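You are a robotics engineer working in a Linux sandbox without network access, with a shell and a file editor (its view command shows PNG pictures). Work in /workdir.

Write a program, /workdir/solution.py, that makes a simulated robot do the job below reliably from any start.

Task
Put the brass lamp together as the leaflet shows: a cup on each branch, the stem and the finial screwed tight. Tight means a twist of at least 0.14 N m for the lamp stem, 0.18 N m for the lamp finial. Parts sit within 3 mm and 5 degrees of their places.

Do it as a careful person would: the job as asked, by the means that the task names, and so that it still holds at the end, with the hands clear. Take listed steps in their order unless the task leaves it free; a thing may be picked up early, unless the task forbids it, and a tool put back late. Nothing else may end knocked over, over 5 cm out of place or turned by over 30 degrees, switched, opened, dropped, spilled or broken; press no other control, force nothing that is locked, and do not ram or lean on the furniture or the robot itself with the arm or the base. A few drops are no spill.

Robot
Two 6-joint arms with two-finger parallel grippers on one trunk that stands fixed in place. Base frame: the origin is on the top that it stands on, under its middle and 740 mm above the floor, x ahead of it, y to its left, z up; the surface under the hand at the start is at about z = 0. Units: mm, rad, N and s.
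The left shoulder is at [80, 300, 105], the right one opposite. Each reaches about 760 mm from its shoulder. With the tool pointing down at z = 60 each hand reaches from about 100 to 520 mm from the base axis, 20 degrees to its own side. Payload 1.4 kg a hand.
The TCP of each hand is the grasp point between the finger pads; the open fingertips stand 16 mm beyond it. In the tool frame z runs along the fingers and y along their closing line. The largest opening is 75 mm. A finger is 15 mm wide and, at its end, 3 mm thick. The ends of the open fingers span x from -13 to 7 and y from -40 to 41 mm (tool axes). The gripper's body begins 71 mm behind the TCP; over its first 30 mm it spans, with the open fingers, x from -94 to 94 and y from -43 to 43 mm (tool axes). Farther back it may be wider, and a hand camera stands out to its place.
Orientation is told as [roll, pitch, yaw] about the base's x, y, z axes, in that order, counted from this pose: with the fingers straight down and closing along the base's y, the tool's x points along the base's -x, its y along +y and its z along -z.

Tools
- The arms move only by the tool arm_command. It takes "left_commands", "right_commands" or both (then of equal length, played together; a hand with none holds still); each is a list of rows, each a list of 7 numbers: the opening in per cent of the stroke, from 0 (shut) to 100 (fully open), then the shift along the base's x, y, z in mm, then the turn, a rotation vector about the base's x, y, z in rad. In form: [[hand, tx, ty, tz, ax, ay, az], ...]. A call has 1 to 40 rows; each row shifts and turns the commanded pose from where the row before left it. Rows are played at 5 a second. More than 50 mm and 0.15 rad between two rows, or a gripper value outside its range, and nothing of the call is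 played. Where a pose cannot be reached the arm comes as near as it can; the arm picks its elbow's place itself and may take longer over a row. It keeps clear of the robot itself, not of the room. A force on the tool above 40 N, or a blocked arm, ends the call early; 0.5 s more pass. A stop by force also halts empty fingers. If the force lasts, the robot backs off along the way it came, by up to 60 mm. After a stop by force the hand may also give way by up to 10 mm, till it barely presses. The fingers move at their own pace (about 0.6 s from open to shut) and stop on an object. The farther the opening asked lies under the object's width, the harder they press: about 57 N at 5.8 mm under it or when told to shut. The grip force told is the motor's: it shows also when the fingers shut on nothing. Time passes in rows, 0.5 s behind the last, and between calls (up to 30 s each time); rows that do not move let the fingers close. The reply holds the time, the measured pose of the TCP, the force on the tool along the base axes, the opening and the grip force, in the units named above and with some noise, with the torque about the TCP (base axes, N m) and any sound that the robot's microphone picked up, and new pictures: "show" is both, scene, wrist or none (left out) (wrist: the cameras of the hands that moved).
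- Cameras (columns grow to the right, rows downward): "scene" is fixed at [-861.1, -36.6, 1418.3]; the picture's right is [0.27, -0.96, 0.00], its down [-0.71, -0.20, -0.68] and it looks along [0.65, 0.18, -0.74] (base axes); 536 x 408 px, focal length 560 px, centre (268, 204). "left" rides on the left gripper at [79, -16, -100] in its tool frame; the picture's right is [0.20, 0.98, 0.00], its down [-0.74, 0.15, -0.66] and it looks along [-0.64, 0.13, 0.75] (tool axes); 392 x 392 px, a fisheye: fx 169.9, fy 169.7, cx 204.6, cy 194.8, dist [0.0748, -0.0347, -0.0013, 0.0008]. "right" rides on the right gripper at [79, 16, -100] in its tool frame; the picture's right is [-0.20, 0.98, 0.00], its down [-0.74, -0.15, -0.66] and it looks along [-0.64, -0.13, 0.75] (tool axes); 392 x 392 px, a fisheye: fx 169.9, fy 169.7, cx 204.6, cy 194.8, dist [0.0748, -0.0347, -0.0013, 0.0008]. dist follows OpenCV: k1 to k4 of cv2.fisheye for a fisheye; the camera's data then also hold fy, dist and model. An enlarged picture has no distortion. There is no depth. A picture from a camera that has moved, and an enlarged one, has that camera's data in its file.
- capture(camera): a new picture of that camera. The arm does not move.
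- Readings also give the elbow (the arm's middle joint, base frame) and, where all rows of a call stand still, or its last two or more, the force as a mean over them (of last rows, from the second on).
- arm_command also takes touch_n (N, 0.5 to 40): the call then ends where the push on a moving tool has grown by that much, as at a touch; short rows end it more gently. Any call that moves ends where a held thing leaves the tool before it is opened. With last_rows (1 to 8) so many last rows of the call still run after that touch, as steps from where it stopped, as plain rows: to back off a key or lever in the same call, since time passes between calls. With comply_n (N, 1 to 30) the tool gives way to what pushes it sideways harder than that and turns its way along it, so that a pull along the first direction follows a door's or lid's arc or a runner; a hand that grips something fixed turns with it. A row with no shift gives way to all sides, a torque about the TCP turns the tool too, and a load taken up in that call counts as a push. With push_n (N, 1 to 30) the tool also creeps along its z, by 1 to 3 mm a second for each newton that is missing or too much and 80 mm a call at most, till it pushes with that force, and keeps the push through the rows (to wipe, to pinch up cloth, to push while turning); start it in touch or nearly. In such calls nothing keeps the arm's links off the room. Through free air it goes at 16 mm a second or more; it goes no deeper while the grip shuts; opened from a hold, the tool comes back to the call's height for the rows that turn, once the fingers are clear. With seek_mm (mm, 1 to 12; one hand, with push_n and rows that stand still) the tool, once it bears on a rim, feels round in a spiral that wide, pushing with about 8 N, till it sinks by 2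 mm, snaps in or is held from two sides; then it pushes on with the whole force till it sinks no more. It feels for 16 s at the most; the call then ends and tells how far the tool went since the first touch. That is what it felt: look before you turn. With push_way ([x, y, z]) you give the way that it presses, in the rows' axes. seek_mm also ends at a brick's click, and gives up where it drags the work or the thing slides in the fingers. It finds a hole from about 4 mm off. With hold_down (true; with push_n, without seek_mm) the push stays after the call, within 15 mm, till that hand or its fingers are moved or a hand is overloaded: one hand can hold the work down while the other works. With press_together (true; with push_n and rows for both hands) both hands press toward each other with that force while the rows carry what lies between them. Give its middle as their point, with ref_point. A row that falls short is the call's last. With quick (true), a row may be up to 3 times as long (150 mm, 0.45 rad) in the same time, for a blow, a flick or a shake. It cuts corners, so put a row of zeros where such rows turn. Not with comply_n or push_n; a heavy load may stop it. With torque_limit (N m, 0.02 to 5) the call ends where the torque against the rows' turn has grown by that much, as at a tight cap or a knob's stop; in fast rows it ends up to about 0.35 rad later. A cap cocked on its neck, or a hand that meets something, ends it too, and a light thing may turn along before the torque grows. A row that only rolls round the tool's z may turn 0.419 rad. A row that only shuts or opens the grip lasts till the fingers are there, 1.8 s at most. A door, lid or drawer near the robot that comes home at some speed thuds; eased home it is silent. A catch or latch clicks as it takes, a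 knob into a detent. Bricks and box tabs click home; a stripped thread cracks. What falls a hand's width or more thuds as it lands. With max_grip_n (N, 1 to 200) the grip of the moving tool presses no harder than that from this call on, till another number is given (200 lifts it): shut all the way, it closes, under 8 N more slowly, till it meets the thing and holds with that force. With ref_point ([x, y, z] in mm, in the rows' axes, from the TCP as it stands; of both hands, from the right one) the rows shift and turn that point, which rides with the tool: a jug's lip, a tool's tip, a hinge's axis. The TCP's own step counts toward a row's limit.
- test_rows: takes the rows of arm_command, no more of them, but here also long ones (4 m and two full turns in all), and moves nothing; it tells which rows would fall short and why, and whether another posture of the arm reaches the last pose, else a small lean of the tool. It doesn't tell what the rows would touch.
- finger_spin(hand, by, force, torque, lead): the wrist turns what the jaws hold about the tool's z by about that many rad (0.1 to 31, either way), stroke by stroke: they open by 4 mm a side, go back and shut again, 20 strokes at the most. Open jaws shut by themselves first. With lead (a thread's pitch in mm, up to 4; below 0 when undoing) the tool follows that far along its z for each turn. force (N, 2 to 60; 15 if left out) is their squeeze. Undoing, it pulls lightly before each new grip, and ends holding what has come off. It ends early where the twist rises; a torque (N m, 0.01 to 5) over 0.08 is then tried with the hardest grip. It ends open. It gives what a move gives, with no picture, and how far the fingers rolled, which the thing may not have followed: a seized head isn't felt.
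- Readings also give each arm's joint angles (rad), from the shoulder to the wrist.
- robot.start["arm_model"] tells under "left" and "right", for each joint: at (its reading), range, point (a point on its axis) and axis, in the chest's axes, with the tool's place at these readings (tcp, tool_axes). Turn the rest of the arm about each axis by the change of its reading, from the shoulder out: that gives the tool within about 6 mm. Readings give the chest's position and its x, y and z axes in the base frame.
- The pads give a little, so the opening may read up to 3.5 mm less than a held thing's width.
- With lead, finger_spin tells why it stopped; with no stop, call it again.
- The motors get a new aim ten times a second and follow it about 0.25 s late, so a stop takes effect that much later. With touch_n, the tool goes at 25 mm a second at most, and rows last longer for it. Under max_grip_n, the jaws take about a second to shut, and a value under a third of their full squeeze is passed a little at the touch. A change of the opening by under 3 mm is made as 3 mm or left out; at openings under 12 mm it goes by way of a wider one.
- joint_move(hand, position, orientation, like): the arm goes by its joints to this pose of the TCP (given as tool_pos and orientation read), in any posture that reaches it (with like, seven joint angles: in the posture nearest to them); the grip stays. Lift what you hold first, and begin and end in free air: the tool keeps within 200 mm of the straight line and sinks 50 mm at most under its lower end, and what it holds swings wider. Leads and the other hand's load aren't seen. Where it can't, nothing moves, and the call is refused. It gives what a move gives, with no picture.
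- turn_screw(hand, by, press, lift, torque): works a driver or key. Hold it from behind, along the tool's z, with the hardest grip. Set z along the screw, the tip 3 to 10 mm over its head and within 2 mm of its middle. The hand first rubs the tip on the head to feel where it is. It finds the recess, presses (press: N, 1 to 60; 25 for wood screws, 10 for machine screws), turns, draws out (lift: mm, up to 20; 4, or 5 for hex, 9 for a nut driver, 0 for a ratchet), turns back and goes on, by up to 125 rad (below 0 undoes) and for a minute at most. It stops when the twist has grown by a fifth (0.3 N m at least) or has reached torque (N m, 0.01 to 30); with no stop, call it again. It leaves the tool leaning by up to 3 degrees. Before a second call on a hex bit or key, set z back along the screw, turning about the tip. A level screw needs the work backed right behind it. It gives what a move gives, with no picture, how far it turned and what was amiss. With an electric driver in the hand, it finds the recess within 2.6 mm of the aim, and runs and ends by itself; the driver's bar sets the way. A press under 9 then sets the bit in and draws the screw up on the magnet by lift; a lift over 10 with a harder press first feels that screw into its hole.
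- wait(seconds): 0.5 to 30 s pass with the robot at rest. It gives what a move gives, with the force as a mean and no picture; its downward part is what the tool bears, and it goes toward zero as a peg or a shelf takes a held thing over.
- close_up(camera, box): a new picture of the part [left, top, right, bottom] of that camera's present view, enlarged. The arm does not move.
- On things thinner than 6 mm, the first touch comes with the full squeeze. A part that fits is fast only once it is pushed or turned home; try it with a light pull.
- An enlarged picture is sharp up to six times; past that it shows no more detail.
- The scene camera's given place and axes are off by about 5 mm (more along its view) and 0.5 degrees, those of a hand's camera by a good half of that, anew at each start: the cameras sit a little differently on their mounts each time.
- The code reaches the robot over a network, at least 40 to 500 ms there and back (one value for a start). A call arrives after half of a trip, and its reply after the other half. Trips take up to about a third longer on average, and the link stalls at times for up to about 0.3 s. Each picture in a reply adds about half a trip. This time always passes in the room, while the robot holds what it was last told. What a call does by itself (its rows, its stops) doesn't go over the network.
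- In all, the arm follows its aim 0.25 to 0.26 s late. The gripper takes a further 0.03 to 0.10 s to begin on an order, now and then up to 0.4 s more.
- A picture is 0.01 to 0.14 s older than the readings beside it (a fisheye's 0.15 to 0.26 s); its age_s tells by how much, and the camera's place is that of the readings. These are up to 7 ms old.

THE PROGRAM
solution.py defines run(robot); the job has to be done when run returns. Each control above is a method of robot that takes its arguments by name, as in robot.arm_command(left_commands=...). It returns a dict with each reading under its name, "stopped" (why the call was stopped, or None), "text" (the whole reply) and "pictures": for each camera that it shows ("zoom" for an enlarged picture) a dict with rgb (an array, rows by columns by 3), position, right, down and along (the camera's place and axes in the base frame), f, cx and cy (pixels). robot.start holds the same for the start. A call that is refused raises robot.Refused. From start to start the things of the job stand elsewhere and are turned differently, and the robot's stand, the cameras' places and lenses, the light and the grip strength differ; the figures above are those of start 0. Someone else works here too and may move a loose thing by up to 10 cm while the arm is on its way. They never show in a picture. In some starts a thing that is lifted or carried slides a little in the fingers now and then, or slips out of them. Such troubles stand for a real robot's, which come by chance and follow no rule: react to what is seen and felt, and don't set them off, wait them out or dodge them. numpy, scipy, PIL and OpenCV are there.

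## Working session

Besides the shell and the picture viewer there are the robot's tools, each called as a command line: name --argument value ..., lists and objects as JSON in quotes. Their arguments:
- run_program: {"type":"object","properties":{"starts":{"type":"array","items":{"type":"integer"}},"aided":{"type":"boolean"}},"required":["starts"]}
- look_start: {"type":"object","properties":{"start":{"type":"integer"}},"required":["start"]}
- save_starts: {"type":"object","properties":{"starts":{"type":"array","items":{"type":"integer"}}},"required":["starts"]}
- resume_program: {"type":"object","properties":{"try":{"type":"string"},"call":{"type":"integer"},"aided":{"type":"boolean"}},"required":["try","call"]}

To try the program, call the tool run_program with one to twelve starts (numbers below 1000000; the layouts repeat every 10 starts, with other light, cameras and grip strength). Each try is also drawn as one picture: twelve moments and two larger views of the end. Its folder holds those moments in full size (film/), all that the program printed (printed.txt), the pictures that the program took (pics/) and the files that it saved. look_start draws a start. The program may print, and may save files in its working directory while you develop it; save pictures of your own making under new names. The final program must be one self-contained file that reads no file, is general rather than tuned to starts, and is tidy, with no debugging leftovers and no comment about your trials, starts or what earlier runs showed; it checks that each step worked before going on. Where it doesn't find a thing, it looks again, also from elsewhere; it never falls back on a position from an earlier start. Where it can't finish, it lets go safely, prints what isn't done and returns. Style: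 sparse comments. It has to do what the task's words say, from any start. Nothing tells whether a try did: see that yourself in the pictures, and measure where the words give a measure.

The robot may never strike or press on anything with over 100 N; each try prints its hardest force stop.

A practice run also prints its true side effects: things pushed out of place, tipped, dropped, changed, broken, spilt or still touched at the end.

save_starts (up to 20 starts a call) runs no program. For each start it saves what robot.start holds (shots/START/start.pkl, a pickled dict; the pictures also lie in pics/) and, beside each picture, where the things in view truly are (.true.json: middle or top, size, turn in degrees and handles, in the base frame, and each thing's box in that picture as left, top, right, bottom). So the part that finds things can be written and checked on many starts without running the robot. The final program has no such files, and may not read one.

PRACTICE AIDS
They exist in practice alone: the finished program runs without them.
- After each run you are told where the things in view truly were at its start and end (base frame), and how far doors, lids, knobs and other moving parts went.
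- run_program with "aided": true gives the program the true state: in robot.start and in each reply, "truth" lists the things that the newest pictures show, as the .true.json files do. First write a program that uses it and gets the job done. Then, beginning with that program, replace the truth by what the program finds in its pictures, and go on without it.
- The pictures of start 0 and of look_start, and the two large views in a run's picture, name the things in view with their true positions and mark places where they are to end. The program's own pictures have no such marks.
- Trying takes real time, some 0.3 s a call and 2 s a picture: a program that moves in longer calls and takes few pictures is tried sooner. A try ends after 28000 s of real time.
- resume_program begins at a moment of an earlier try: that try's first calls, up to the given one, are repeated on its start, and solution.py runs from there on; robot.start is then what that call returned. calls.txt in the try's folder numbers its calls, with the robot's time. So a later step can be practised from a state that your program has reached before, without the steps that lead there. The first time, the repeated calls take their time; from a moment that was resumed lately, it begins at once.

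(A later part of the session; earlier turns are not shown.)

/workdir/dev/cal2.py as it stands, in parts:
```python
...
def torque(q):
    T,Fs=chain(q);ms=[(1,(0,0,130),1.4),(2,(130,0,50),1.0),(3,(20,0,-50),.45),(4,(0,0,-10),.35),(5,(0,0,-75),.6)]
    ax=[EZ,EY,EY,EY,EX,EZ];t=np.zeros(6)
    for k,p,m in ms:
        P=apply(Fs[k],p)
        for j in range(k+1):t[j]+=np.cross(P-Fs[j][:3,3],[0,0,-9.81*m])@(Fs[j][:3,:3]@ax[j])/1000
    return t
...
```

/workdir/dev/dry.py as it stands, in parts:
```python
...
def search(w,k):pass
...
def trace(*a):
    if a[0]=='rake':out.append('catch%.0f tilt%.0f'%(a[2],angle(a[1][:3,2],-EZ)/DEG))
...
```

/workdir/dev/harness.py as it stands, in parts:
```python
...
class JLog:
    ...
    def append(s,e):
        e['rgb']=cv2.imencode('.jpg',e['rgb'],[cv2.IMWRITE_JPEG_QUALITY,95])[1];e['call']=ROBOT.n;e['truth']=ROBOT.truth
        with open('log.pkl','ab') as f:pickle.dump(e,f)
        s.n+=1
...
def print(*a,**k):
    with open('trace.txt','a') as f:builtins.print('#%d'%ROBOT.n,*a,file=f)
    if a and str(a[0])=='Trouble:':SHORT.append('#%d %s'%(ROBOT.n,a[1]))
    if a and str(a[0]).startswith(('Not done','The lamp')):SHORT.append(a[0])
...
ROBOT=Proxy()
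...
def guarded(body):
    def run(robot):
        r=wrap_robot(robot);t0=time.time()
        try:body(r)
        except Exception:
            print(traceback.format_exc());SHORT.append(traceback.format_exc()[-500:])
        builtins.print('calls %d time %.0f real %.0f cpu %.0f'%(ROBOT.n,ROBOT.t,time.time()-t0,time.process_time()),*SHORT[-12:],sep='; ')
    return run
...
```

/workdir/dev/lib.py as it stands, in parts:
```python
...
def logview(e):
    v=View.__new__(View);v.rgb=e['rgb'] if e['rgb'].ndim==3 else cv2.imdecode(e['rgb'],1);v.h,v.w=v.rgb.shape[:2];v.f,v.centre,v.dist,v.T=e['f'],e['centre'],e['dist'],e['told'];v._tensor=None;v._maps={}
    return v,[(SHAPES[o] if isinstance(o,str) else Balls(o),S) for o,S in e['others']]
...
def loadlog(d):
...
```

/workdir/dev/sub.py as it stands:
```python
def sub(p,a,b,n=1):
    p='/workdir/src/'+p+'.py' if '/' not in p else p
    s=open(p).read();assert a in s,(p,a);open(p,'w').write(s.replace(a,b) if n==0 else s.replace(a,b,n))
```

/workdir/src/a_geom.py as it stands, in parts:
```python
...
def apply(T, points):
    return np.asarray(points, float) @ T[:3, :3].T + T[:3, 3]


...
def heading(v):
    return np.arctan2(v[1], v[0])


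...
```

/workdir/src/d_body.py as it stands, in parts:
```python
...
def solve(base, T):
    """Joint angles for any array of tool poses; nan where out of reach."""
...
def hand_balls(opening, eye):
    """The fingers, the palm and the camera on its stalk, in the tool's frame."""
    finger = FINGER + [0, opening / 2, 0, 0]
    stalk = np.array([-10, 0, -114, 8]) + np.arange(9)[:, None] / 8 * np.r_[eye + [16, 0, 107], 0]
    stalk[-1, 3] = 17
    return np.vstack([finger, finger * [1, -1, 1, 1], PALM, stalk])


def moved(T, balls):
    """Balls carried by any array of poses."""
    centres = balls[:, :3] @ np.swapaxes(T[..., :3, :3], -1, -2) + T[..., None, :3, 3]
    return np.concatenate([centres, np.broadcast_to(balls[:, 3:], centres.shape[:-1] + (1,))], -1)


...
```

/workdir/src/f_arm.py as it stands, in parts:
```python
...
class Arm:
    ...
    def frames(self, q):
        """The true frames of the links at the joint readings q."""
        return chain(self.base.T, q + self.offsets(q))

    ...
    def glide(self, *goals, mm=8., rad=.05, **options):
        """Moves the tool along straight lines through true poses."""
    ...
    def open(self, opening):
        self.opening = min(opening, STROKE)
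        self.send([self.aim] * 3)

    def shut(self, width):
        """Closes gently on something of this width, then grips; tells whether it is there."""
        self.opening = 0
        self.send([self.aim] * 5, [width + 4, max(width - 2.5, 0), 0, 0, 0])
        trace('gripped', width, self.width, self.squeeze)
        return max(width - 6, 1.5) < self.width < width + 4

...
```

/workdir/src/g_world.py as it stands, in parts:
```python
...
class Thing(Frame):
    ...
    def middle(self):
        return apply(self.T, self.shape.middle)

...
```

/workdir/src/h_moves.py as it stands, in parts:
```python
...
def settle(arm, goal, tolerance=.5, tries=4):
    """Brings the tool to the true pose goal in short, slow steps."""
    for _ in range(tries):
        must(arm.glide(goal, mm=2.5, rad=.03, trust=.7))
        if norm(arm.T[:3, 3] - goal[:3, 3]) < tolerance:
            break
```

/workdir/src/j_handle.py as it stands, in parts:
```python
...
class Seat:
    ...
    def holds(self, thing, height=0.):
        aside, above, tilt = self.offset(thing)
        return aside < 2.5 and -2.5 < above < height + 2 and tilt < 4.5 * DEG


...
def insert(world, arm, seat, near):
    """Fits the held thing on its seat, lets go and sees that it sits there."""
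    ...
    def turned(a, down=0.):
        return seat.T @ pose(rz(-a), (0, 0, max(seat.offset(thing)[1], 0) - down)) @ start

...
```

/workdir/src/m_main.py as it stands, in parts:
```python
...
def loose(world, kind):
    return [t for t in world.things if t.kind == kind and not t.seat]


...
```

View /workdir/view/a.png

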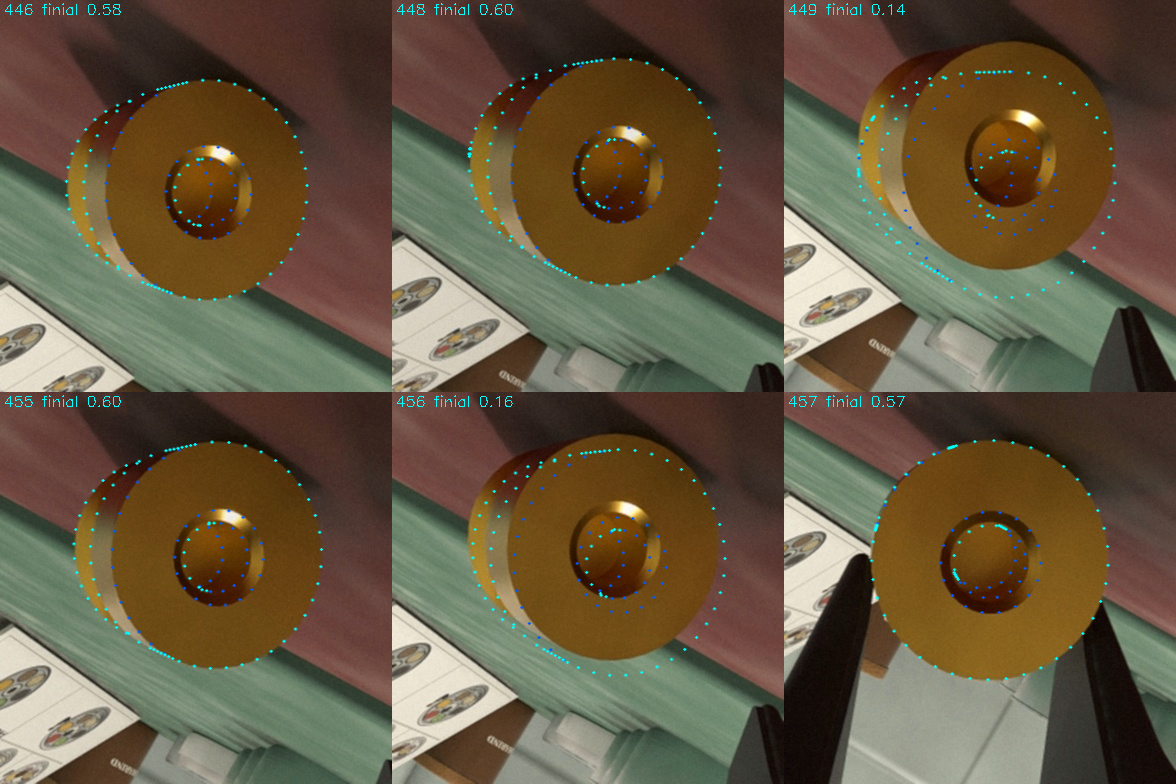

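```bash
cd /workdir/dev; cat > /tmp/d.py <<'EOF'
import sys;sys.path.insert(0,'/workdir/dev')
from harness import *
from builtins import print
import __main__
L=loadlog('/workdir/runs/028_start41')
w=pickle.load(open('/workdir/runs/028_start41/ck976.pkl','rb'));a=w.arms['left'];t=loose(w,'finial')[0]
print(L[448].keys(),t.T.round(2),a.mount.round(2))
for i in (445,446,448,449,451,453,455,456):
    e=L[i];v,_=logview(e)
    C=t.T@inv(e['T'])
    read=v.T@inv(a.mount);q=solve(a.told_base,read);T=a.frames(q)[6];b=moved(T,hand_balls(42,a.mount[:3,3]));k=np.argmin(b[:,2]-b[:,3]);Cb=T@a.camera.local
    print(i,'cam by fit',C[:3,3].round(1),'belief',Cb[:3,3].round(1),'down in cam',(-Cb[2,:3]).round(2),'lowest',k-len(b),(b[k,2]-b[k,3]).round(1),'cam',(b[-1,2]-b[-1,3]).round(1),'q',q.round(2),T[2].round(2))
EOF
python /tmp/d.py; grep -n "force" ../runs/028_start41/printed.txt | head -5
```

```text
dict_keys(['rgb', 'f', 'centre', 'dist', 'kind', 'prior', 'T', 'q', 'cam', 'told', 'info', 'side', 'others', 'call', 'truth']) [[ -0.05  -0.24   0.97 674.16]
 [ -0.01   0.97   0.24 613.78]
 [ -1.    -0.    -0.05  13.69]
 [  0.     0.     0.     1.  ]] [[   0.2    -0.74   -0.64   78.53]
 [   0.98    0.15    0.14  -16.34]
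 [  -0.     -0.66    0.75 -100.29]
 [   0.      0.      0.      1.  ]]
445 cam by fit [520.5 544.7  72. ] belief [521.6 543.6  72.1] down in cam [ 0.5  -0.86 -0.07] lowest -1 55.6 cam 55.6 q [0.6  0.89 1.05 0.2  1.3  0.22] [-0.79 -0.35 -0.51 79.22]
446 cam by fit [546.  542.7  42.3] belief [547.7 540.7  42.4] down in cam [ 0.5  -0.86 -0.07] lowest -1 25.9 cam 25.9 q [0.57 1.02 0.92 0.19 1.32 0.23] [-0.79 -0.34 -0.51 49.51]
448 cam by fit [553.8 543.4  38.4] belief [555.8 540.6  36.6] down in cam [ 0.51 -0.86 -0.06] lowest -1 20.1 cam 20.1 q [0.56 1.08 0.83 0.23 1.31 0.24] [-0.78 -0.36 -0.51 42.49]
449 cam by fit [558.4 541.2  35.3] belief [560.1 538.3  32.7] down in cam [ 0.54 -0.84 -0.04] lowest -157 13.7 cam 16.5 q [0.56 1.13 0.76 0.26 1.28 0.26] [-0.76 -0.39 -0.52 36.04]
451 cam by fit [522.2 547.1  64.6] belief [524.3 543.2  65. ] down in cam [ 0.48 -0.88 -0.07] lowest -1 48.5 cam 48.5 q [0.59 0.9  1.04 0.2  1.32 0.2 ] [-0.79 -0.32 -0.52 72.02]
453 cam by fit [543.7 546.2  38.7] belief [547.3 541.2  39. ] down in cam [ 0.48 -0.87 -0.08] lowest -1 22.4 cam 22.4 q [0.57 1.   0.97 0.16 1.36 0.23] [-0.8  -0.32 -0.51 47.7 ]
455 cam by fit [551.3 545.7  38.3] belief [555.6 539.1  35.4] down in cam [ 0.49 -0.87 -0.06] lowest -1 19.0 cam 19.0 q [0.56 1.07 0.85 0.22 1.34 0.24] [-0.78 -0.34 -0.52 41.01]
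456 cam by fit [555.9 544.   36.4] belief [559.5 537.   31.9] down in cam [ 0.51 -0.86 -0.03] lowest -157 12.3 cam 15.6 q [0.56 1.12 0.77 0.28 1.31 0.25] [-0.76 -0.36 -0.53 34.2 ]
1:calls 1239 time 1534 real 1229 cpu 112; #661 left hand out of reach, approached as far as the arm can; #811 the spacer does not go home; #842 the spacer does not sit right; #971 the finial is not where it was; #987 stopped in row 4 (left hand): the force on the tool passed its limit at 40 N (the readings are from after the stop); the commanded pose is now the measured one; The lamp is assembled.
```

```bash
cd /workdir/dev; cat >> /tmp/d.py <<'EOF'
print([(t.kind,t.middle.round()) for t in w.things if not t.seat])
print([(x['name'],x['centre']) for x in json.load(open('/workdir/dev/layout1.json')) if 'holder' in x['name']])
EOF
sed -i '1a import json' /tmp/d.py; python /tmp/d.py | tail -2; ls ../runs/028_start41/film; python - <<'EOF'
import cv2,glob
fs=sorted(glob.glob('/workdir/runs/028_start41/film/*'))
print([cv2.imread(f).shape for f in fs[:2]])
EOF
```

```text
[('foot', array([401., 193.,  60.])), ('rack', array([466., 424.,  13.])), ('finial', array([702., 621.,  12.]))]
[]
00_0s.png
01_72s.png
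02_167s.png
03_292s.png
04_438s.png
05_621s.png
06_801s.png
07_1054s.png
08_1109s.png
09_1220s.png
10_1509s.png
11_1534s.png
[(400, 640, 3), (400, 640, 3)]
```

```bash
cd /workdir/dev; cat >> /tmp/d.py <<'EOF'
r=[t for t in w.things if t.kind=='rack'][0];print(r.T.round(2),apply(r.T,[[105,55,0],[105,-55,0],[-105,55,0],[-105,-55,0]]).round())
e=L[449];v,_=logview(e);q=solve(a.told_base,v.T@inv(a.mount));F=a.frames(q);b=moved(F[6],hand_balls(42,a.mount[:3,3]))
d=cKDTree(apply(r.T,SURFACE['rack'])).query(b[:,:3])[0]-b[:,3];k=np.argsort(d)[:3];print(k-len(b),d[k],b[k].round())
print(F[6].round(2))
EOF
python /tmp/d.py | tail -14; python - <<'EOF'
import cv2,numpy as np
a=cv2.imread('/workdir/runs/028_start41/film/08_1109s.png');b=cv2.imread('/workdir/runs/028_start41/film/07_1054s.png')
cv2.imwrite('/workdir/view/a.png',np.hstack([a,b]))
EOF
```

```text
[[ -0.71   0.7    0.   465.49]
 [ -0.7   -0.71   0.   424.27]
 [  0.    -0.     1.    -0.01]
 [  0.     0.     0.     1.  ]] [[430. 311.   0.]
 [352. 390.   0.]
 [579. 459.  -0.]
 [501. 537.  -0.]]
[-1 -2 -3] [27.95 48.23 59.21] [[555. 533.  33.  17.]
 [558. 541.  42.   8.]
 [561. 549.  51.   8.]]
[[ -0.36  -0.4    0.84 669.55]
 [ -0.54   0.83   0.16 609.61]
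 [ -0.76  -0.39  -0.52  36.04]
 [  0.     0.     0.     1.  ]]
```

View /workdir/view/a.png

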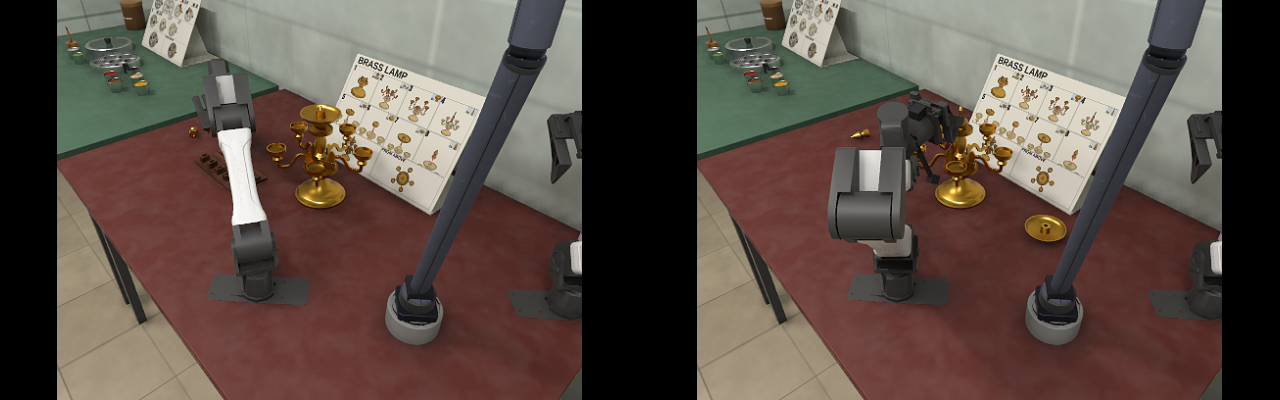

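```bash
cd /workdir/dev; cat > /tmp/e.py <<'EOF'
import sys;sys.path.insert(0,'/workdir/dev')
from harness import *
from builtins import print
for r in (40,41,42,43,45,46):
    L=loadlog(f'/workdir/runs/028_start{r}');res=[]
    for i,e in enumerate(L):
        if e['side'] in('left','right'):res.append((round(float(e['cam'][2,3]),1),i,e['call'],e['kind'],round(e['q'],2),(-e['cam'][2,:3]).round(2).tolist()))
    print(r,*sorted(res)[:4],sep='\n   ')
EOF
python /tmp/e.py; cat ex.py | head -40
```

```text
40
   (47.6, 145, 288, 'branch', np.float64(0.74), [0.16, -0.99, -0.06])
   (53.5, 88, 169, 'branch', np.float64(0.67), [0.15, -0.99, 0.03])
   (57.0, 144, 286, 'branch', np.float64(0.74), [0.16, -0.99, -0.06])
   (60.3, 222, 438, 'cup', np.float64(0.62), [0.13, -0.98, 0.16])
41
   (19.9, 459, 1011, 'finial', np.float64(0.62), [0.48, -0.87, -0.11])
   (20.9, 458, 1008, 'finial', np.float64(0.61), [0.46, -0.88, -0.11])
   (21.6, 331, 744, 'spacer', np.float64(0.46), [0.15, -0.99, -0.01])
   (22.0, 457, 1004, 'finial', np.float64(0.57), [0.5, -0.86, -0.07])
42
   (23.1, 131, 261, 'branch', np.float64(0.7), [0.18, -0.96, -0.23])
   (23.4, 344, 740, 'spacer', np.float64(0.43), [0.15, -0.99, -0.02])
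   (24.9, 574, 1238, 'finial', np.float64(0.59), [0.11, -0.99, -0.02])
   (27.2, 134, 273, 'branch', np.float64(0.67), [0.16, -0.96, -0.23])
43
   (22.4, 188, 421, 'branch', np.float64(0.76), [0.06, -1.0, -0.02])
   (23.5, 411, 959, 'spacer', np.float64(0.42), [0.15, -0.99, -0.02])
   (25.5, 89, 156, 'branch', np.float64(0.75), [0.29, -0.95, -0.11])
   (28.0, 129, 240, 'branch', np.float64(0.48), [0.08, -1.0, -0.04])
45
   (25.9, 480, 984, 'spacer', np.float64(0.44), [0.15, -0.99, 0.0])
   (27.3, 721, 1504, 'finial', np.float64(0.6), [0.2, -0.98, -0.0])
   (33.8, 230, 472, 'cup', np.float64(0.6), [0.16, -0.99, -0.01])
   (35.4, 137, 271, 'branch', np.float64(0.7), [0.56, -0.82, -0.09])
46
   (32.8, 423, 816, 'bowl', np.float64(0.53), [-0.15, -0.99, -0.02])
   (43.2, 347, 671, 'dish', np.float64(0.77), [0.13, -0.98, 0.16])
   (43.6, 422, 814, 'bowl', np.float64(0.6), [-0.15, -0.99, -0.02])
   (46.1, 369, 716, 'spacer', np.float64(0.48), [0.13, -0.98, 0.14])
import sys,pickle,time
from kin import *
class Ex:
    def __init__(s,robot):
        s.r=robot;s.last=robot.start;s.cmd={k:read(robot.start,k) for k in BASE};s.g={'left':100,'right':100};s.log=[]
    def rec(s,tag,r):
        s.log.append((tag,r));return r
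    def save(s): pickle.dump(s.log,open('log.pkl','wb'))
    def move(s,side,T,g=None,step=45,astep=0.13,hold=0,**kw):
        if g is not None:s.g[side]=g
        C=s.cmd[side];d=T[:3,3]-C[:3,3];w=vr(T[:3,:3]@C[:3,:3].T)
        n=int(max(1,np.ceil(np.linalg.norm(d)/step),np.ceil(np.linalg.norm(w)/astep)))
        rows=[[s.g[side],*map(float,d/n),*map(float,w/n)]]*n+[[s.g[side],0,0,0,0,0,0]]*hold
        t=time.time()
        r=s.r.arm_command(**{side+'_commands':rows},**kw)
        s.cmd[side]=T.copy();s.last=r
        M=read(r,side)
        print(side,'goal',T[:3,3],'err',M[:3,3]-T[:3,3],np.degrees(vr(M[:3,:3]@T[:3,:3].T)),'F',r[side+'_contact_force'],r['stopped'],'m %.2f'%margin(ik(side,T)),'t',r['time'],'%.2f'%(time.time()-t))
        return s.rec('move',r)
    def zoom(s,cam,pic,p,rad,tag='zoom'):
        u=project(pic,np.array([p],float))[0]
        d=np.linalg.norm(np.array(p)-pic['position']);h=rad/d*pic['f']
        H,W=pic['rgb'].shape[:2]
        box=[float(np.clip(u[0]-h*W/H,0,W-2)),float(np.clip(u[1]-h,0,H-2)),float(np.clip(u[0]+h*W/H,2,W)),float(np.clip(u[1]+h,2,H))]
        t=time.time()
        try:r=s.r.close_up(camera=cam,box=box)
        except s.r.Refused as e: print('refused',tag,e);return
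        z=r['pictures']['zoom'];print(tag,box,z['rgb'].shape,z['f'],z['cx'],z['cy'],z['along'],'%.2f'%(time.time()-t))
        r['reading']={k:v for k,v in s.last.items() if k not in('pictures','truth')}
        return s.rec(tag,r)
def project(pic,P):
    d=P-pic['position'];x,y,z=d@pic['right'],d@pic['down'],d@pic['along']
    if pic.get('model')=='fisheye':
        r=np.hypot(x,y);t=np.arctan2(r,z);k=pic['dist']
        k=t*(1+k[0]*t**2+k[1]*t**4+k[2]*t**6+k[3]*t**8)/np.maximum(r,1e-9)
        return np.c_[pic['f']*k*x+pic['cx'],pic['fy']*k*y+pic['cy']]
    return np.c_[pic['f']*x/z+pic['cx'],pic['f']*y/z+pic['cy']]
```

```bash
cd /workdir/dev; for s in 40 41 42 43 45 46; do echo == $s; grep -h -E "rack" ../runs/028_start$s/trace.txt | grep -v truth: | cut -c1-170 | head -5;  grep -h -o -E "[A-Z]* ?rack ?\[[^]]*\]" ../runs/028_start$s/trace.txt | sort | uniq -c | head -4; done; cat > /tmp/e.py <<'EOF'
import sys;sys.path.insert(0,'/workdir/dev')
from harness import *
from builtins import print
L=loadlog(f'/workdir/runs/028_start41');last=None
for e in L:
    for t in e['truth'] or []:
        if 'holder' in t['name'] and t['centre']!=last:print(e['call'],t);last=t['centre']
EOF
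python /tmp/e.py | cut -c1-250
```

```text
== 40
#15  [8] identify 482.0 405.0 17.0 rack0 0.88(q0.63 s0.83) rack0 0.47(q0.29 s0.83) rack0 0.28(q0.21 s0.57)
#15  [9] scene sees rack q0.63 n290 s0.9  [0.2 0.  2.8] [0.3 0.  0. ]
      1 EXTRA rack[485. 397.  13.]
== 41
#83  [42] identify 478.0 448.0 21.0 rack0 0.77(q0.63 s0.46) rack0 0.49(q0.41 s0.45) rack0 0.14(q0.15 s0.32)
#83  [43] scene sees rack q0.63 n131 s3.5  [37.7  1.9  3.9] [-0.  -0.2  0.2]
      1 EXTRA rack[461. 423.  13.]
== 42
#22  [21] identify 554.0 383.0 -5.0 rack0 0.83(q0.56 s0.91) rack0 0.53(q0.32 s0.91) rack0 0.31(q0.21 s0.66)
#22  [22] scene sees rack q0.52 n451 s1.5  [-3.3 -1.2 -7.2] [-0.2 -0.2  0.2]
      1 EXTRA rack[562. 391.  13.]
== 43
#871  [390] identify 604.0 376.0 -0.0 rack0 0.68(q0.52 s0.55) rack0 0.23(q0.17 s0.54) rack0 0.22(q0.18 s0.47)
#871  [391] scene sees rack q0.52 n301 s1.5  [ 6.3 -4.  -3.1] [ 0.3  0.2 -0.3]
== 45
#24  [25] identify 492.0 416.0 -9.0 rack0 0.73(q0.49 s0.81) rack0 0.46(q0.28 s0.81) rack0 0.25(q0.16 s0.63)
#24  [26] scene sees rack q0.47 n401 s4.5  [ -0.6  -0.1 -18. ] [-0.4 -0.5  0. ]
#24  [27] scene sees rack q0.47 n401 s4.6  [ -0.6  -0.1 -18.1] [-0.4 -0.5  0. ]
      1  rack [ 0. -7. -0.]
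      4  rack [ 2. -7. -0.]
      1 EXTRA rack[497. 435.  13.]
== 46
#16  [10] identify 272.0 324.0 4.0 rack0 0.80(q0.53 s0.90) rack0 0.51(q0.31 s0.88) rack0 0.20(q0.13 s0.60)
#16  [11] scene sees rack q0.53 n570 s2.1  [-0.6  0.3 -8.3] [ 0.1  0.3 -0.1]
      1 EXTRA rack[267. 318.  13.]
```

```bash
cd /workdir/dev; for s in 41 42 46; do echo == $s; grep -h -E "stroke" ../runs/028_start$s/trace.txt | sed -e 's/stopped in row/row/' -e 's/(left hand): the torque against the turn/T/' -e 's/; the commanded pose is now the measured one//' | cut -c1-230 | grep -B1 -E "row" ; done; cat ../runs/028_start46/printed.txt | cut -c1-1500
```

```text
== 41
#636 stroke 130 None -0.04 [-0.1   0.1   0.02] 27.7 [0.69 0.39 0.  ]
#644 stroke 56 row 12 (left hand): the torque grew by the amount asked 0.01 [-0.05  0.01 -0.19] 28.0 [ 0.71 -0.1   0.  ]
#651 stroke 0 row 2 (left hand): the torque grew by the amount asked -0.01 [-0.18 -0.41 -0.25] 28.0 [ 0.78 -0.29  0.  ]
--
#1210 stroke 109 None -0.04 [-0.01  0.01  0.  ] 24.6 [ 0.8  -0.17  0.01]
#1218 stroke 13 row 4 (left hand): the torque grew by the amount asked -0.03 [-0.04 -0.11 -0.08] 24.9 [ 0.83 -0.4   0.02]
#1226 stroke 10 row 6 (left hand): the torque grew by the amount asked -0.07 [-0.03 -0.14 -0.04] 24.9 [ 0.64 -0.53  0.01]
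== 42
#665 stroke 130 None 0.0 [-0.12 -0.07  0.04] 27.6 [ 0.5  -0.1   0.01]
#673 stroke 36 row 8 (left hand): the torque grew by the amount asked -0.03 [-0.1  -0.17 -0.25] 28.0 [ 0.46 -0.37  0.01]
#680 stroke 7 row 4 (left hand): the torque grew by the amount asked 0.04 [ 0.06 -0.16 -0.04] 28.0 [ 0.41 -0.41  0.01]
--
#1447 stroke 109 None -0.07 [ 0.03 -0.09  0.09] 24.8 [ 0.19 -0.36  0.01]
#1454 stroke 4 row 3 (left hand): the torque grew by the amount asked -0.07 [-0.1  -0.24 -0.31] 24.8 [ 0.19 -0.51  0.01]
#1462 stroke 8 row 5 (left hand): the torque grew by the amount asked 0.05 [-0.01 -0.11 -0.07] 24.8 [ 0.23 -0.55  0.  ]
== 46
#643 stroke 129 None 0.05 [ 0.01  0.12 -0.02] 27.9 [0.67 0.44 0.01]
#651 stroke 38 row 9 (left hand): the torque grew by the amount asked -0.04 [-0.15 -0.15 -0.23] 27.4 [0.62 0.03 0.01]
#658 stroke 9 row 5 (left hand): the torque grew by the amount asked 0.0 [-0.15 -0.18 -0.25] 27.4 [ 0.76 -0.31  0.01]
--
#1041 stroke 110 None 0.0 [ 0.06 -0.08  0.11] 24.7 [ 0.63 -0.39  0.01]
#1049 stroke 21 row 5 (right hand): the torque grew by the amount asked -0.05 [ 0.06 -0.08 -0.17] 24.7 [ 0.63 -0.59  0.01]
#1057 stroke 5 row 3 (right hand): the torque grew by the amount asked 0.08 [ 0.06 -0.02 -0.04] 25.3 [ 0.64 -0.75  0.01]
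calls 1066 time 1380 real 1065 cpu 92; #145 the branch has moved; #768 the spacer does not go home; The lamp is assembled.
```

```bash
cd /workdir/dev; grep -n "def trace" -A22 lib.py | cut -c1-220; PYTHONPATH=. python - <<'EOF'
from sub import sub
sub('m_main',"search(world, list(JOINTS))","search(world, [*JOINTS, 'rack'])")
sub('j_handle',"""        if stops >= 2 and seat.holds(thing, -.7):
""","""        if stops >= 2 and seat.holds(thing, -.7):
            trace('tight', locals())
""")
EOF
(export OMP_NUM_THREADS=1; python dry.py 0 1 2 3 4 > /tmp/d1.txt 2>&1 & python dry.py 5 6 7 8 9 > /tmp/d2.txt 2>&1; wait; cat /tmp/d1.txt /tmp/d2.txt | cut -c1-600)
```

```text
26:def trace(what,*a):
27-    if what=='study':
28-        w,arm,view,thing,prior,f=a
29-        d=untwist(inv(prior)@f.T)
30-        if VERB[0] or not f.good or f.surprise>4:print(' [%d] %s sees %s q%.2f n%d s%.1f'%(len(LOG),arm.side if arm else 'scene',thing.kind,f.quality,f.count,f.surprise),'' if f.good else 'BAD',d[:3].round(1),(d[3:]/D
31-        cam=(arm or w).camera
32-        LOG.append(dict(rgb=view.rgb,f=view.f,centre=view.centre,dist=view.dist,kind=thing.kind,prior=prior,T=f.T,q=f.quality,cam=cam.T,told=view.T,info=f.info,side=arm.side if arm else 'scene',
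33-            others=[(next(k for k,s in SHAPES.items() if s is o) if isinstance(o,Shape) else o.balls,S) for o,S in w.blockers(cam,thing)]))
34-    elif what=='identify':
35-        w,arm,view,fits=a
36-        if VERB[0] or not fits or fits[0][0]<.75:print(' [%d] identify'%len(LOG),*(apply((arm or w).camera.T@fits[0][1].T,SHAPES[fits[0][3]].middle).round() if fits else []),*['%s%d%s %.2f(q%.2f s%.2f)'%(f[3],f[4],'p'
37-        f=fits[0] if fits else None
38-        LOG.append(dict(rgb=view.rgb,f=view.f,centre=view.centre,dist=view.dist,kind=f and f[3],T=f and f[1].T,q=f[0] if f else 0,cam=(arm or w).camera.T,told=view.T,side=arm.side if arm else 'scene',others=[]))
39-    else: print(what,*a)
40-def logview(e):
41-    v=View.__new__(View);v.rgb=e['rgb'] if e['rgb'].ndim==3 else cv2.imdecode(e['rgb'],1);v.h,v.w=v.rgb.shape[:2];v.f,v.centre,v.dist,v.T=e['f'],e['centre'],e['dist'],e['told'];v._tensor=None;v._maps={}
42-    return v,[(SHAPES[o] if isinstance(o,str) else Balls(o),S) for o,S in e['others']]
43-def savelog():pickle.dump(LOG,open('log.pkl','wb'))
44-def truth_pose(kind,t):
45-    T=true_poses(kind,t)
46-    if kind=='finial':return T[3]
47-    return T[0]
48-def aided_world(robot,truth=None):
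0 [] 15s cup(133,213>260,580,0,z0):27 |3s bra:30 bra:28 bra:28 bra:25 bra:20 cup:28 cup:28 cup:27 cup:27 cup:23 ste:25 l arc130 w29 dis:22 spa:22 bow:24 fin(668,524>340,520,0,z0)[23]:15 fin[23]:25 l arc90 w26
1 [] 23s |2s bra:29 bra:28 bra:28 bra[22]:20 bra:20 cup:28 cup:28 cup:27 cup:26 cup:24 ste(431,76>294,519,91,z0):25 ste:25 l arc130 w29 dis(146,224>280,580,0,z0):18 dis:22 spa(351,328>300,580,0,z0):15 spa:23 bow:24 fin(674,535>325,565,92,z0)[58]:12 fin:25 l arc100 w26
Trouble: 
Trouble: 
Trouble: 
2 [] 15s catch1 tilt69 RAKE catch5 tilt60 RAKE catch10 tilt57 RAKE fin(731,269>251,580,92,z0)[58]:5 |4s bra:30 bra:28 bra[22]:23 bra[22]:21 bra(796,356>121,542,7,z0):5 bra:28 cup:28 cup:27 cup:27 cup:26 cup:20 ste(690,349>100,580,0,z0):16 ste:26 l arc130 w29 dis:22 spa:22 bow:24 fin:25 l arc110 w26
3 [] 8s |1s bra[22]:17 bra:29 bra:22 bra(740,250>280,456,7,z0)[22]:13 bra:28 bra(772,394>403,520,7,z0)[22]:5 bra:29 cup:28 cup:28 cup:28 cup:28 cup:27 ste:20 l arc130 w29 dis:22 spa:23 bow:24 fin:20 l arc110 w26
4 [] 12s cup(490,37>280,580,0,z0):28 |2s bra:28 bra[22]:22 bra[22]:22 bra:21 bra[22]:16 cup:28 cup:28 cup:28 cup:27 cup:26 ste:21 l arc130 w29 dis:18 spa:23 bow:24 fin(663,269>185,65,92,z0):20 fin:26 l arc110 w26
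Trouble: 
Trouble: 
Trouble: 
5 [] 16s catch3 tilt63 RAKE catch3 tilt63 RAKE catch7 tilt60 RAKE |4s bra:29 bra:28 bra[22]:22 bra[22]:21 bra[22]:19 cup:28 cup:28 cup:27 cup:26 cup:24 ste[27]:21 l arc119 w29 dis:22 spa:21 bow:24 fin(725,349>194,585,92,z0):10 fin:22 l arc100 w26
6 [] 15s |1s bra:29 bra:28 bra:27 bra:26 bra[22]:21 cup:28 cup:28 cup:28 cup:27 Rcup:28 ste:25 l arc130 w29 dis:20 spa:23 Rbow:24 fin:22 l arc110 w26
7 [] 16s |2s bra:30 bra:28 bra:25 bra:24 bra:18 cup:28 cup:28 cup:27 cup:27 cup:26 ste(586,306>314,479,91,z0):26 ste:25 l arc119 w29 dis:22 spa(479,132>360,520,0,z0):22 spa:22 bow:24 fin:20 l arc100 w26
8 [] 12s |1s bra:29 bra:27 bra:25 bra[22]:20 bra:20 cup:28 cup:28 cup:28 cup:27 cup:27 ste(386,38>0,545,91,z0):23 ste:25 l arc119 w29 dis:21 spa(281,307>300,580,0,z0):19 spa:23 bow:23 fin:23 l arc90 w26
9 [] 16s |1s bra:27 bra:26 bra:25 bra:24 bra:22 cup:28 cup:27 cup:27 cup:26 cup:24 ste(214,208>334,519,91,z0):16 ste:25 l arc130 w29 dis:20 spa:22 bow:24 fin(624,208>205,65,92,z0):22 fin:26 l arc110 w26
```

```bash
cd /workdir/dev; cat >> harness.py <<'EOF'
_trace=trace
PROBE=[0]
def trace(what,*a):
    if what!='tight':return _trace(what,*a)
    if not PROBE[0]:return
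    v=a[0];w,arm,thing,turned,seat,start=[v[k] for k in('world','arm','thing','turned','seat','start')]
    def turns():
        r=ROBOT.capture(camera='scene');return [(t['name'][-6:],t.get('turn_deg',t.get('turn'))) for t in r.get('truth',[]) if KINDS.get(t['name']) in('foot',thing.kind)]
    settle(arm,turned(0),.6,2);arm.shut(v['width']);print('probe',thing.kind,turns())
    for k in range(0,27,3):
        st=arm.glide(turned(k*DEG),trust=0,rest=4)
        print('probe',k,round(-heading((inv(seat.T)@arm.T@inv(start))[:3,0])/DEG,1),arm.torque,arm.force,st,turns())
        if arm.torque[2]>.42 or arm.torque[2]<-.42:break
    arm.glide(arm.T,trust=0,rest=2);arm.open(v['opening'])
EOF
cat > ../solution.py <<'EOF'
import sys;sys.path.insert(0,'/workdir/dev')
import harness as H
from harness import *
H.PROBE[0]=1
run=guarded(H.full)
EOF
python - <<'EOF'
import json;print(json.load(open('/workdir/dev/layout0.json'))[0])
EOF
```

```text
{'name': 'lamp foot', 'centre': [308.0, 136.0, 60.0], 'size': [132.0, 132.0, 119.0], 'yaw': -49.0, 'tilt': 0, 'foot_top_z': [0.0, 119.0]}
```

```bash
cd /workdir/dev; sed -i "s/t.get('turn_deg',t.get('turn'))/t.get('yaw')/" harness.py; cd ..; OMP_NUM_THREADS=1 python -c "import solution; print('ok')"
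```

```text
ok
```

run_program --starts '[50,53,54,57,58,59]' --aided true

```text
start 50: the program ran to its end; ended at 2441 s after 1625 calls; force stops 3, the hardest at 43 N; side effects: none; picture: runs/031_start50/film.png
truly, at the start (base frame, mm): lamp foot middle [308.0, 136.0, 60.0], turned -49.0 degrees; lamp branch middle [548.0, 587.0, 21.0], turned 178.0 degrees; oil cup middle [133.0, 213.0, 16.0], turned 168.0 degrees; lamp branch middle [466.0, 520.0, 21.0], turned 7.0 degrees; oil cup middle [82.0, 129.0, 16.0], turned 149.0 degrees; lamp branch middle [743.0, 301.0, 21.0], turned -32.0 degrees; oil cup middle [1.0, 158.0, 16.0], turned 125.0 degrees; lamp branch middle [493.0, 162.0, 21.0], turned 145.0 degrees; oil cup middle [268.0, 323.0, 16.0], turned 103.0 degrees; lamp branch middle [406.0, 261.0, 21.0], turned -14.0 degrees; oil cup middle [216.0, 4.0, 16.0], turned 156.0 degrees; drip dish middle [253.0, -74.0, 5.0], turned -59.0 degrees; ball spacer middle [619.0, 288.0, 11.0], turned -93.0 degrees; oil bowl middle [100.0, -123.0, 11.0], turned 107.0 degrees; lamp stem middle [326.0, -46.0, 15.0], turned -147.0 degrees; lamp finial middle [668.0, 524.0, 13.0], turned -32.0 degrees
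truly, at the end (base frame, mm): lamp foot middle [308.0, 136.0, 60.0], turned -49.0 degrees; lamp branch middle [302.0, 206.0, 112.0], turned 95.0 degrees; oil cup middle [253.0, 45.0, 138.0], turned -129.0 degrees; lamp branch middle [271.0, 76.0, 112.0], turned -121.0 degrees; lamp branch middle [354.0, 83.0, 112.0], turned -49.0 degrees; oil cup middle [378.0, 55.0, 138.0], turned -114.0 degrees; lamp branch middle [239.0, 152.0, 112.0], turned 167.0 degrees; oil cup middle [407.0, 178.0, 138.0], turned 77.0 degrees; lamp branch middle [373.0, 164.0, 112.0], turned 23.0 degrees; oil cup middle [204.0, 160.0, 138.0], turned 88.0 degrees; drip dish middle [308.0, 136.0, 189.0], turned -39.0 degrees; ball spacer middle [308.0, 137.0, 205.0], turned -126.0 degrees; oil bowl middle [309.0, 136.0, 227.0], turned 165.0 degrees; lamp stem middle [308.0, 136.0, 179.0], turned 133.0 degrees; lamp finial middle [308.0, 136.0, 267.0], turned -79.0 degrees; lid middle [205.0, -474.0, 190.0], turned -135.0 degrees
calls 1625 time 2440 real 2036 cpu 136; #558 the branch cannot be set down as it is held; #586 the branch cannot be set down as it is held; #612 stopped in row 2 (left hand): the force on the tool passed its limit at 43 N (the readings are from after the stop); the commanded pose is now the measured one; #629 the branch cannot be set down as it is held; #657 the branch cannot be set down as it is held; #686 the branch cannot be set down as it is held; #714 the branch cannot be set down as it is held; #743 the branch cannot be set down as it is held; #773 the branch cannot be set down as it is held; #802 missed the branch; #807 the branch has moved; The lamp is assembled.

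start 53: the program ran to its end; ended at 1427 s after 1156 calls; force stops 1, the hardest at 41 N; side effects: none; picture: runs/031_start53/film.png
truly, at the start (base frame, mm): lamp foot middle [437.0, 208.0, 60.0], turned 131.0 degrees; lamp branch middle [435.0, 518.0, 21.0], turned -107.0 degrees; oil cup middle [127.0, 80.0, 16.0], turned -47.0 degrees; lamp branch middle [772.0, 394.0, 21.0], turned 146.0 degrees; oil cup middle [429.0, 6.0, 16.0], turned 128.0 degrees; lamp branch middle [740.0, 250.0, 21.0], turned 91.0 degrees; oil cup middle [30.0, 126.0, 16.0], turned 13.0 degrees; lamp branch middle [332.0, 267.0, 21.0], turned -144.0 degrees; oil cup middle [183.0, 136.0, 16.0], turned 63.0 degrees; lamp branch middle [595.0, 280.0, 9.0], turned -167.0 degrees; oil cup middle [239.0, 94.0, 16.0], turned -44.0 degrees; drip dish middle [127.0, -117.0, 5.0], turned -103.0 degrees; ball spacer middle [386.0, 370.0, 11.0], turned -149.0 degrees; oil bowl middle [258.0, -171.0, 11.0], turned 148.0 degrees; lamp stem middle [337.0, 135.0, 14.0], turned -45.0 degrees; lamp finial middle [586.0, 121.0, 13.0], turned -58.0 degrees
truly, at the end (base frame, mm): lamp foot middle [452.0, 131.0, 60.0], turned 130.0 degrees; lamp branch middle [387.0, 104.0, 112.0], turned -158.0 degrees; oil cup middle [353.0, 91.0, 138.0], turned -4.0 degrees; lamp branch middle [407.0, 185.0, 112.0], turned 130.0 degrees; oil cup middle [460.0, 24.0, 138.0], turned 60.0 degrees; lamp branch middle [489.0, 191.0, 112.0], turned 58.0 degrees; oil cup middle [509.0, 223.0, 138.0], turned 74.0 degrees; lamp branch middle [457.0, 61.0, 112.0], turned -86.0 degrees; oil cup middle [384.0, 214.0, 138.0], turned 91.0 degrees; lamp branch middle [521.0, 115.0, 112.0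], turned -14.0 degrees; oil cup middle [557.0, 107.0, 138.0], turned -19.0 degrees; drip dish middle [453.0, 131.0, 189.0], turned -33.0 degrees; ball spacer middle [452.0, 130.0, 205.0], turned 170.0 degrees; oil bowl middle [453.0, 131.0, 227.0], turned -167.0 degrees; lamp stem middle [452.0, 131.0, 179.0], turned -180.0 degrees; lamp finial middle [452.0, 131.0, 267.0], turned 50.0 degrees
calls 1156 time 1427 real 1353 cpu 97; #79 the hand camera does not see the foot; #365 stopped in row 2 (left hand): the force on the tool passed its limit at 41 N (the readings are from after the stop); the commanded pose is now the measured one; #623 the stem cannot be set down as it is held; The lamp is assembled.

start 54: the program ran to its end; ended at 1344 s after 1124 calls; force stops 0; side effects: none; picture: runs/031_start54/film.png
truly, at the start (base frame, mm): lamp foot middle [410.0, 156.0, 60.0], turned -135.0 degrees; lamp branch middle [761.0, 364.0, 21.0], turned 141.0 degrees; oil cup middle [268.0, 168.0, 16.0], turned -120.0 degrees; lamp branch middle [662.0, 557.0, 21.0], turned 123.0 degrees; oil cup middle [200.0, -144.0, 16.0], turned -149.0 degrees; lamp branch middle [519.0, 485.0, 21.0], turned -35.0 degrees; oil cup middle [207.0, 235.0, 16.0], turned -72.0 degrees; lamp branch middle [564.0, 154.0, 21.0], turned -42.0 degrees; oil cup middle [490.0, 37.0, 16.0], turned -65.0 degrees; lamp branch middle [252.0, 334.0, 21.0], turned -14.0 degrees; oil cup middle [251.0, -1.0, 16.0], turned 158.0 degrees; drip dish middle [338.0, 256.0, 5.0], turned -28.0 degrees; ball spacer middle [420.0, 487.0, 11.0], turned 59.0 degrees; oil bowl middle [321.0, -226.0, 11.0], turned 125.0 degrees; lamp stem middle [482.0, 243.0, 16.0], turned 113.0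 degrees; lamp finial middle [663.0, 269.0, 13.0], turned 142.0 degrees
truly, at the end (base frame, mm): lamp foot middle [410.0, 156.0, 60.0], turned -135.0 degrees; lamp branch middle [347.0, 188.0, 112.0], turned 153.0 degrees; oil cup middle [516.0, 172.0, 138.0], turned -171.0 degrees; lamp branch middle [421.0, 225.0, 112.0], turned 81.0 degrees; oil cup middle [428.0, 262.0, 138.0], turned -76.0 degrees; lamp branch middle [441.0, 93.0, 112.0], turned -63.0 degrees; oil cup middle [334.0, 80.0, 138.0], turned -126.0 degrees; lamp branch middle [479.0, 167.0, 112.0], turned 9.0 degrees; oil cup middle [315.0, 205.0, 138.0], turned -51.0 degrees; lamp branch middle [360.0, 106.0, 112.0], turned -135.0 degrees; oil cup middle [458.0, 60.0, 138.0], turned -172.0 degrees; drip dish middle [410.0, 156.0, 189.0], turned 45.0 degrees; ball spacer middle [411.0, 156.0, 205.0], turned 17.0 degrees; oil bowl middle [411.0, 156.0, 227.0], turned 172.0 degrees; lamp stem middle [410.0, 156.0, 179.0], turned -148.0 degrees; lamp finial middle [410.0, 156.0, 267.0], turned 54.0 degrees
calls 1124 time 1344 real 1364 cpu 98; The lamp is assembled.

start 57: the program ran to its end; ended at 552 s after 162 calls; force stops 3, the hardest at 49 N; side effects: none; picture: runs/031_start57/film.png
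truly, at the start (base frame, mm): lamp foot middle [339.0, 156.0, 60.0], turned -135.0 degrees; lamp branch middle [565.0, 420.0, 33.0], turned -157.0 degrees; oil cup middle [297.0, 270.0, 16.0], turned -46.0 degrees; lamp branch middle [306.0, 468.0, 21.0], turned 16.0 degrees; oil cup middle [109.0, -62.0, 16.0], turned -65.0 degrees; lamp branch middle [707.0, 249.0, 21.0], turned -53.0 degrees; oil cup middle [124.0, 173.0, 16.0], turned 162.0 degrees; lamp branch middle [210.0, 234.0, 21.0], turned 98.0 degrees; oil cup middle [397.0, 1.0, 16.0], turned -178.0 degrees; lamp branch middle [563.0, 190.0, 21.0], turned 98.0 degrees; drip dish middle [288.0, -65.0, 5.0], turned 128.0 degrees; ball spacer middle [479.0, 132.0, 11.0], turned -94.0 degrees; oil bowl middle [308.0, -226.0, 11.0], turned 46.0 degrees; lamp stem middle [586.0, 306.0, 14.0], turned 11.0 degrees; lamp finial middle [445.0, 217.0, 13.0], turned 102.0 degrees; branch holder middle [488.0, 389.0, 13.0], turned -135.0 degrees
truly, at the end (base frame, mm): lamp foot middle [339.0, 156.0, 60.0], turned -135.0 degrees; lamp branch middle [565.0, 420.0, 33.0], turned -157.0 degrees; oil cup middle [297.0, 270.0, 16.0], turned -46.0 degrees; lamp branch middle [306.0, 468.0, 21.0], turned 16.0 degrees; oil cup middle [109.0, -62.0, 16.0], turned -65.0 degrees; lamp branch middle [707.0, 249.0, 21.0], turned -53.0 degrees; oil cup middle [124.0, 173.0, 16.0], turned 162.0 degrees; lamp branch middle [210.0, 234.0, 21.0], turned 98.0 degrees; oil cup middle [397.0, 1.0, 16.0], turned -178.0 degrees; lamp branch middle [563.0, 190.0, 21.0], turned 98.0 degrees; drip dish middle [288.0, -65.0, 5.0], turned 128.0 degrees; ball spacer middle [479.0, 132.0, 11.0], turned -94.0 degrees; oil bowl middle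 [308.0, -226.0, 11.0], turned 46.0 degrees; lamp stem middle [586.0, 306.0, 14.0], turned 11.0 degrees; lamp finial middle [445.0, 217.0, 13.0], turned 102.0 degrees; lid middle [205.0, -474.0, 190.0], turned -135.0 degrees
calls 162 time 552 real 634 cpu 368; #139 the hand camera does not see the foot; #141 the hand camera does not see the foot; #143 the hand camera does not see the foot; #145 the hand camera does not see the foot; #147 the hand camera does not see the foot; #149 the hand camera does not see the foot; #151 the hand camera does not see the foot; #153 the hand camera does not see the foot; #155 the hand camera does not see the foot; #157 the hand camera does not see the foot; #159 the hand camera does not see the foot; Not done: 5 x branch not fitted, 5 x cup not fitted, 1 x stem not fitted, 1 x dish not fitted, 1 x spacer not fitted, 1 x bowl not fitted, 1 x finial not fitted.

start 58: the program ran to its end; ended at 1361 s after 990 calls; force stops 0; side effects: none; picture: runs/031_start58/film.png
truly, at the start (base frame, mm): lamp foot middle [344.0, 216.0, 60.0], turned 137.0 degrees; lamp branch middle [652.0, 345.0, 21.0], turned 66.0 degrees; oil cup middle [192.0, 261.0, 16.0], turned -113.0 degrees; lamp branch middle [373.0, 353.0, 21.0], turned 132.0 degrees; oil cup middle [-34.0, 148.0, 16.0], turned -26.0 degrees; lamp branch middle [449.0, 302.0, 21.0], turned 39.0 degrees; lamp branch middle [615.0, 607.0, 21.0], turned -64.0 degrees; oil cup middle [162.0, 131.0, 16.0], turned 170.0 degrees; lamp branch middle [180.0, 377.0, 21.0], turned 114.0 degrees; oil cup middle [197.0, -104.0, 16.0], turned -78.0 degrees; drip dish middle [518.0, 270.0, 5.0], turned 71.0 degrees; ball spacer middle [281.0, 307.0, 11.0], turned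 -102.0 degrees; oil bowl middle [276.0, 57.0, 11.0], turned 51.0 degrees; lamp stem middle [386.0, 38.0, 14.0], turned -122.0 degrees; lamp finial middle [274.0, 435.0, 13.0], turned -2.0 degrees; furniture polish can middle [205.0, -403.0, 98.0], turned -135.0 degrees
truly, at the end (base frame, mm): lamp foot middle [344.0, 217.0, 60.0], turned 137.0 degrees; lamp branch middle [374.0, 280.0, 112.0], turned 65.0 degrees; oil cup middle [389.0, 313.0, 138.0], turned -30.0 degrees; lamp branch middle [293.0, 264.0, 112.0], turned 137.0 degrees; oil cup middle [451.0, 203.0, 138.0], turned 50.0 degrees; lamp branch middle [414.0, 208.0, 112.0], turned -7.0 degrees; oil cup middle [251.0, 164.0, 138.0], turned 101.0 degrees; lamp branch middle [358.0, 147.0, 112.0], turned -79.0 degrees; oil cup middle [366.0, 111.0, 138.0], turned -135.0 degrees; lamp branch middle [282.0, 183.0, 112.0], turned -151.0 degrees; oil cup middle [265.0, 290.0, 138.0], turned -5.0 degrees; drip dish middle [344.0, 217.0, 189.0], turned 84.0 degrees; ball spacer middle [344.0, 216.0, 205.0], turned -172.0 degrees; oil bowl middle [345.0, 216.0, 227.0], turned 65.0 degrees; lamp stem middle [344.0, 217.0, 179.0], turned 164.0 degrees; lamp finial middle [344.0, 217.0, 267.0], turned 40.0 degrees
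calls 990 time 1361 real 1309 cpu 73; The lamp is assembled.

start 59: the program ran to its end; ended at 1424 s after 1206 calls; force stops 0; side effects: none; picture: runs/031_start59/film.png
truly, at the start (base frame, mm): lamp foot middle [365.0, 209.0, 60.0], turned 38.0 degrees; lamp branch middle [599.0, 278.0, 21.0], turned 52.0 degrees; oil cup middle [398.0, 79.0, 16.0], turned -53.0 degrees; lamp branch middle [648.0, 492.0, 21.0], turned 140.0 degrees; oil cup middle [22.0, -115.0, 16.0], turned 21.0 degrees; lamp branch middle [306.0, 396.0, 21.0], turned -46.0 degrees; oil cup middle [106.0, -25.0, 16.0], turned -73.0 degrees; lamp branch middle [212.0, 341.0, 21.0], turned -41.0 degrees; oil cup middle [219.0, -12.0, 16.0], turned 123.0 degrees; lamp branch middle [713.0, 387.0, 21.0], turned 32.0 degrees; oil cup middle [-11.0, 129.0, 16.0], turned -47.0 degrees; drip dish middle [530.0, 165.0, 5.0], turned 82.0 degrees; ball spacer middle [340.0, 12.0, 11.0], turned 65.0 degrees; oil bowl middle [295.0, -229.0, 11.0], turned -124.0 degrees; lamp stem middle [214.0, 208.0, 14.0], turned 144.0 degrees; lamp finial middle [624.0, 208.0, 13.0], turned 129.0 degrees
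truly, at the end (base frame, mm): lamp foot middle [365.0, 209.0, 60.0], turned 38.0 degrees; lamp branch middle [420.0, 253.0, 112.0], turned 38.0 degrees; oil cup middle [328.0, 310.0, 138.0], turned -153.0 degrees; lamp branch middle [341.0, 275.0, 112.0], turned 110.0 degrees; oil cup middle [335.0, 106.0, 138.0], turned 118.0 degrees; lamp branch middle [294.0, 206.0, 112.0], turned -178.0 degrees; oil cup middle [258.0, 205.0, 138.0], turned 61.0 degrees; lamp branch middle [345.0, 141.0, 112.0], turned -106.0 degrees; oil cup middle [453.0, 149.0, 138.0], turned 166.0 degrees; lamp branch middle [423.0, 170.0, 112.0], turned -34.0 degrees; oil cup middle [449.0, 277.0, 138.0], turned 35.0 degrees; drip dish middle [364.0, 209.0, 189.0], turned 136.0 degrees; ball spacer middle [365.0, 209.0, 205.0], turned 98.0 degrees; oil bowl middle [365.0, 209.0, 227.0], turned -84.0 degrees; lamp stem middle [365.0, 209.0, 179.0], turned -170.0 degrees; lamp finial middle [365.0, 209.0, 267.0], turned 46.0 degrees
calls 1206 time 1424 real 1491 cpu 139; #608 no free path; #610 no free path; #829 the spacer is not where it was; The lamp is assembled.
```

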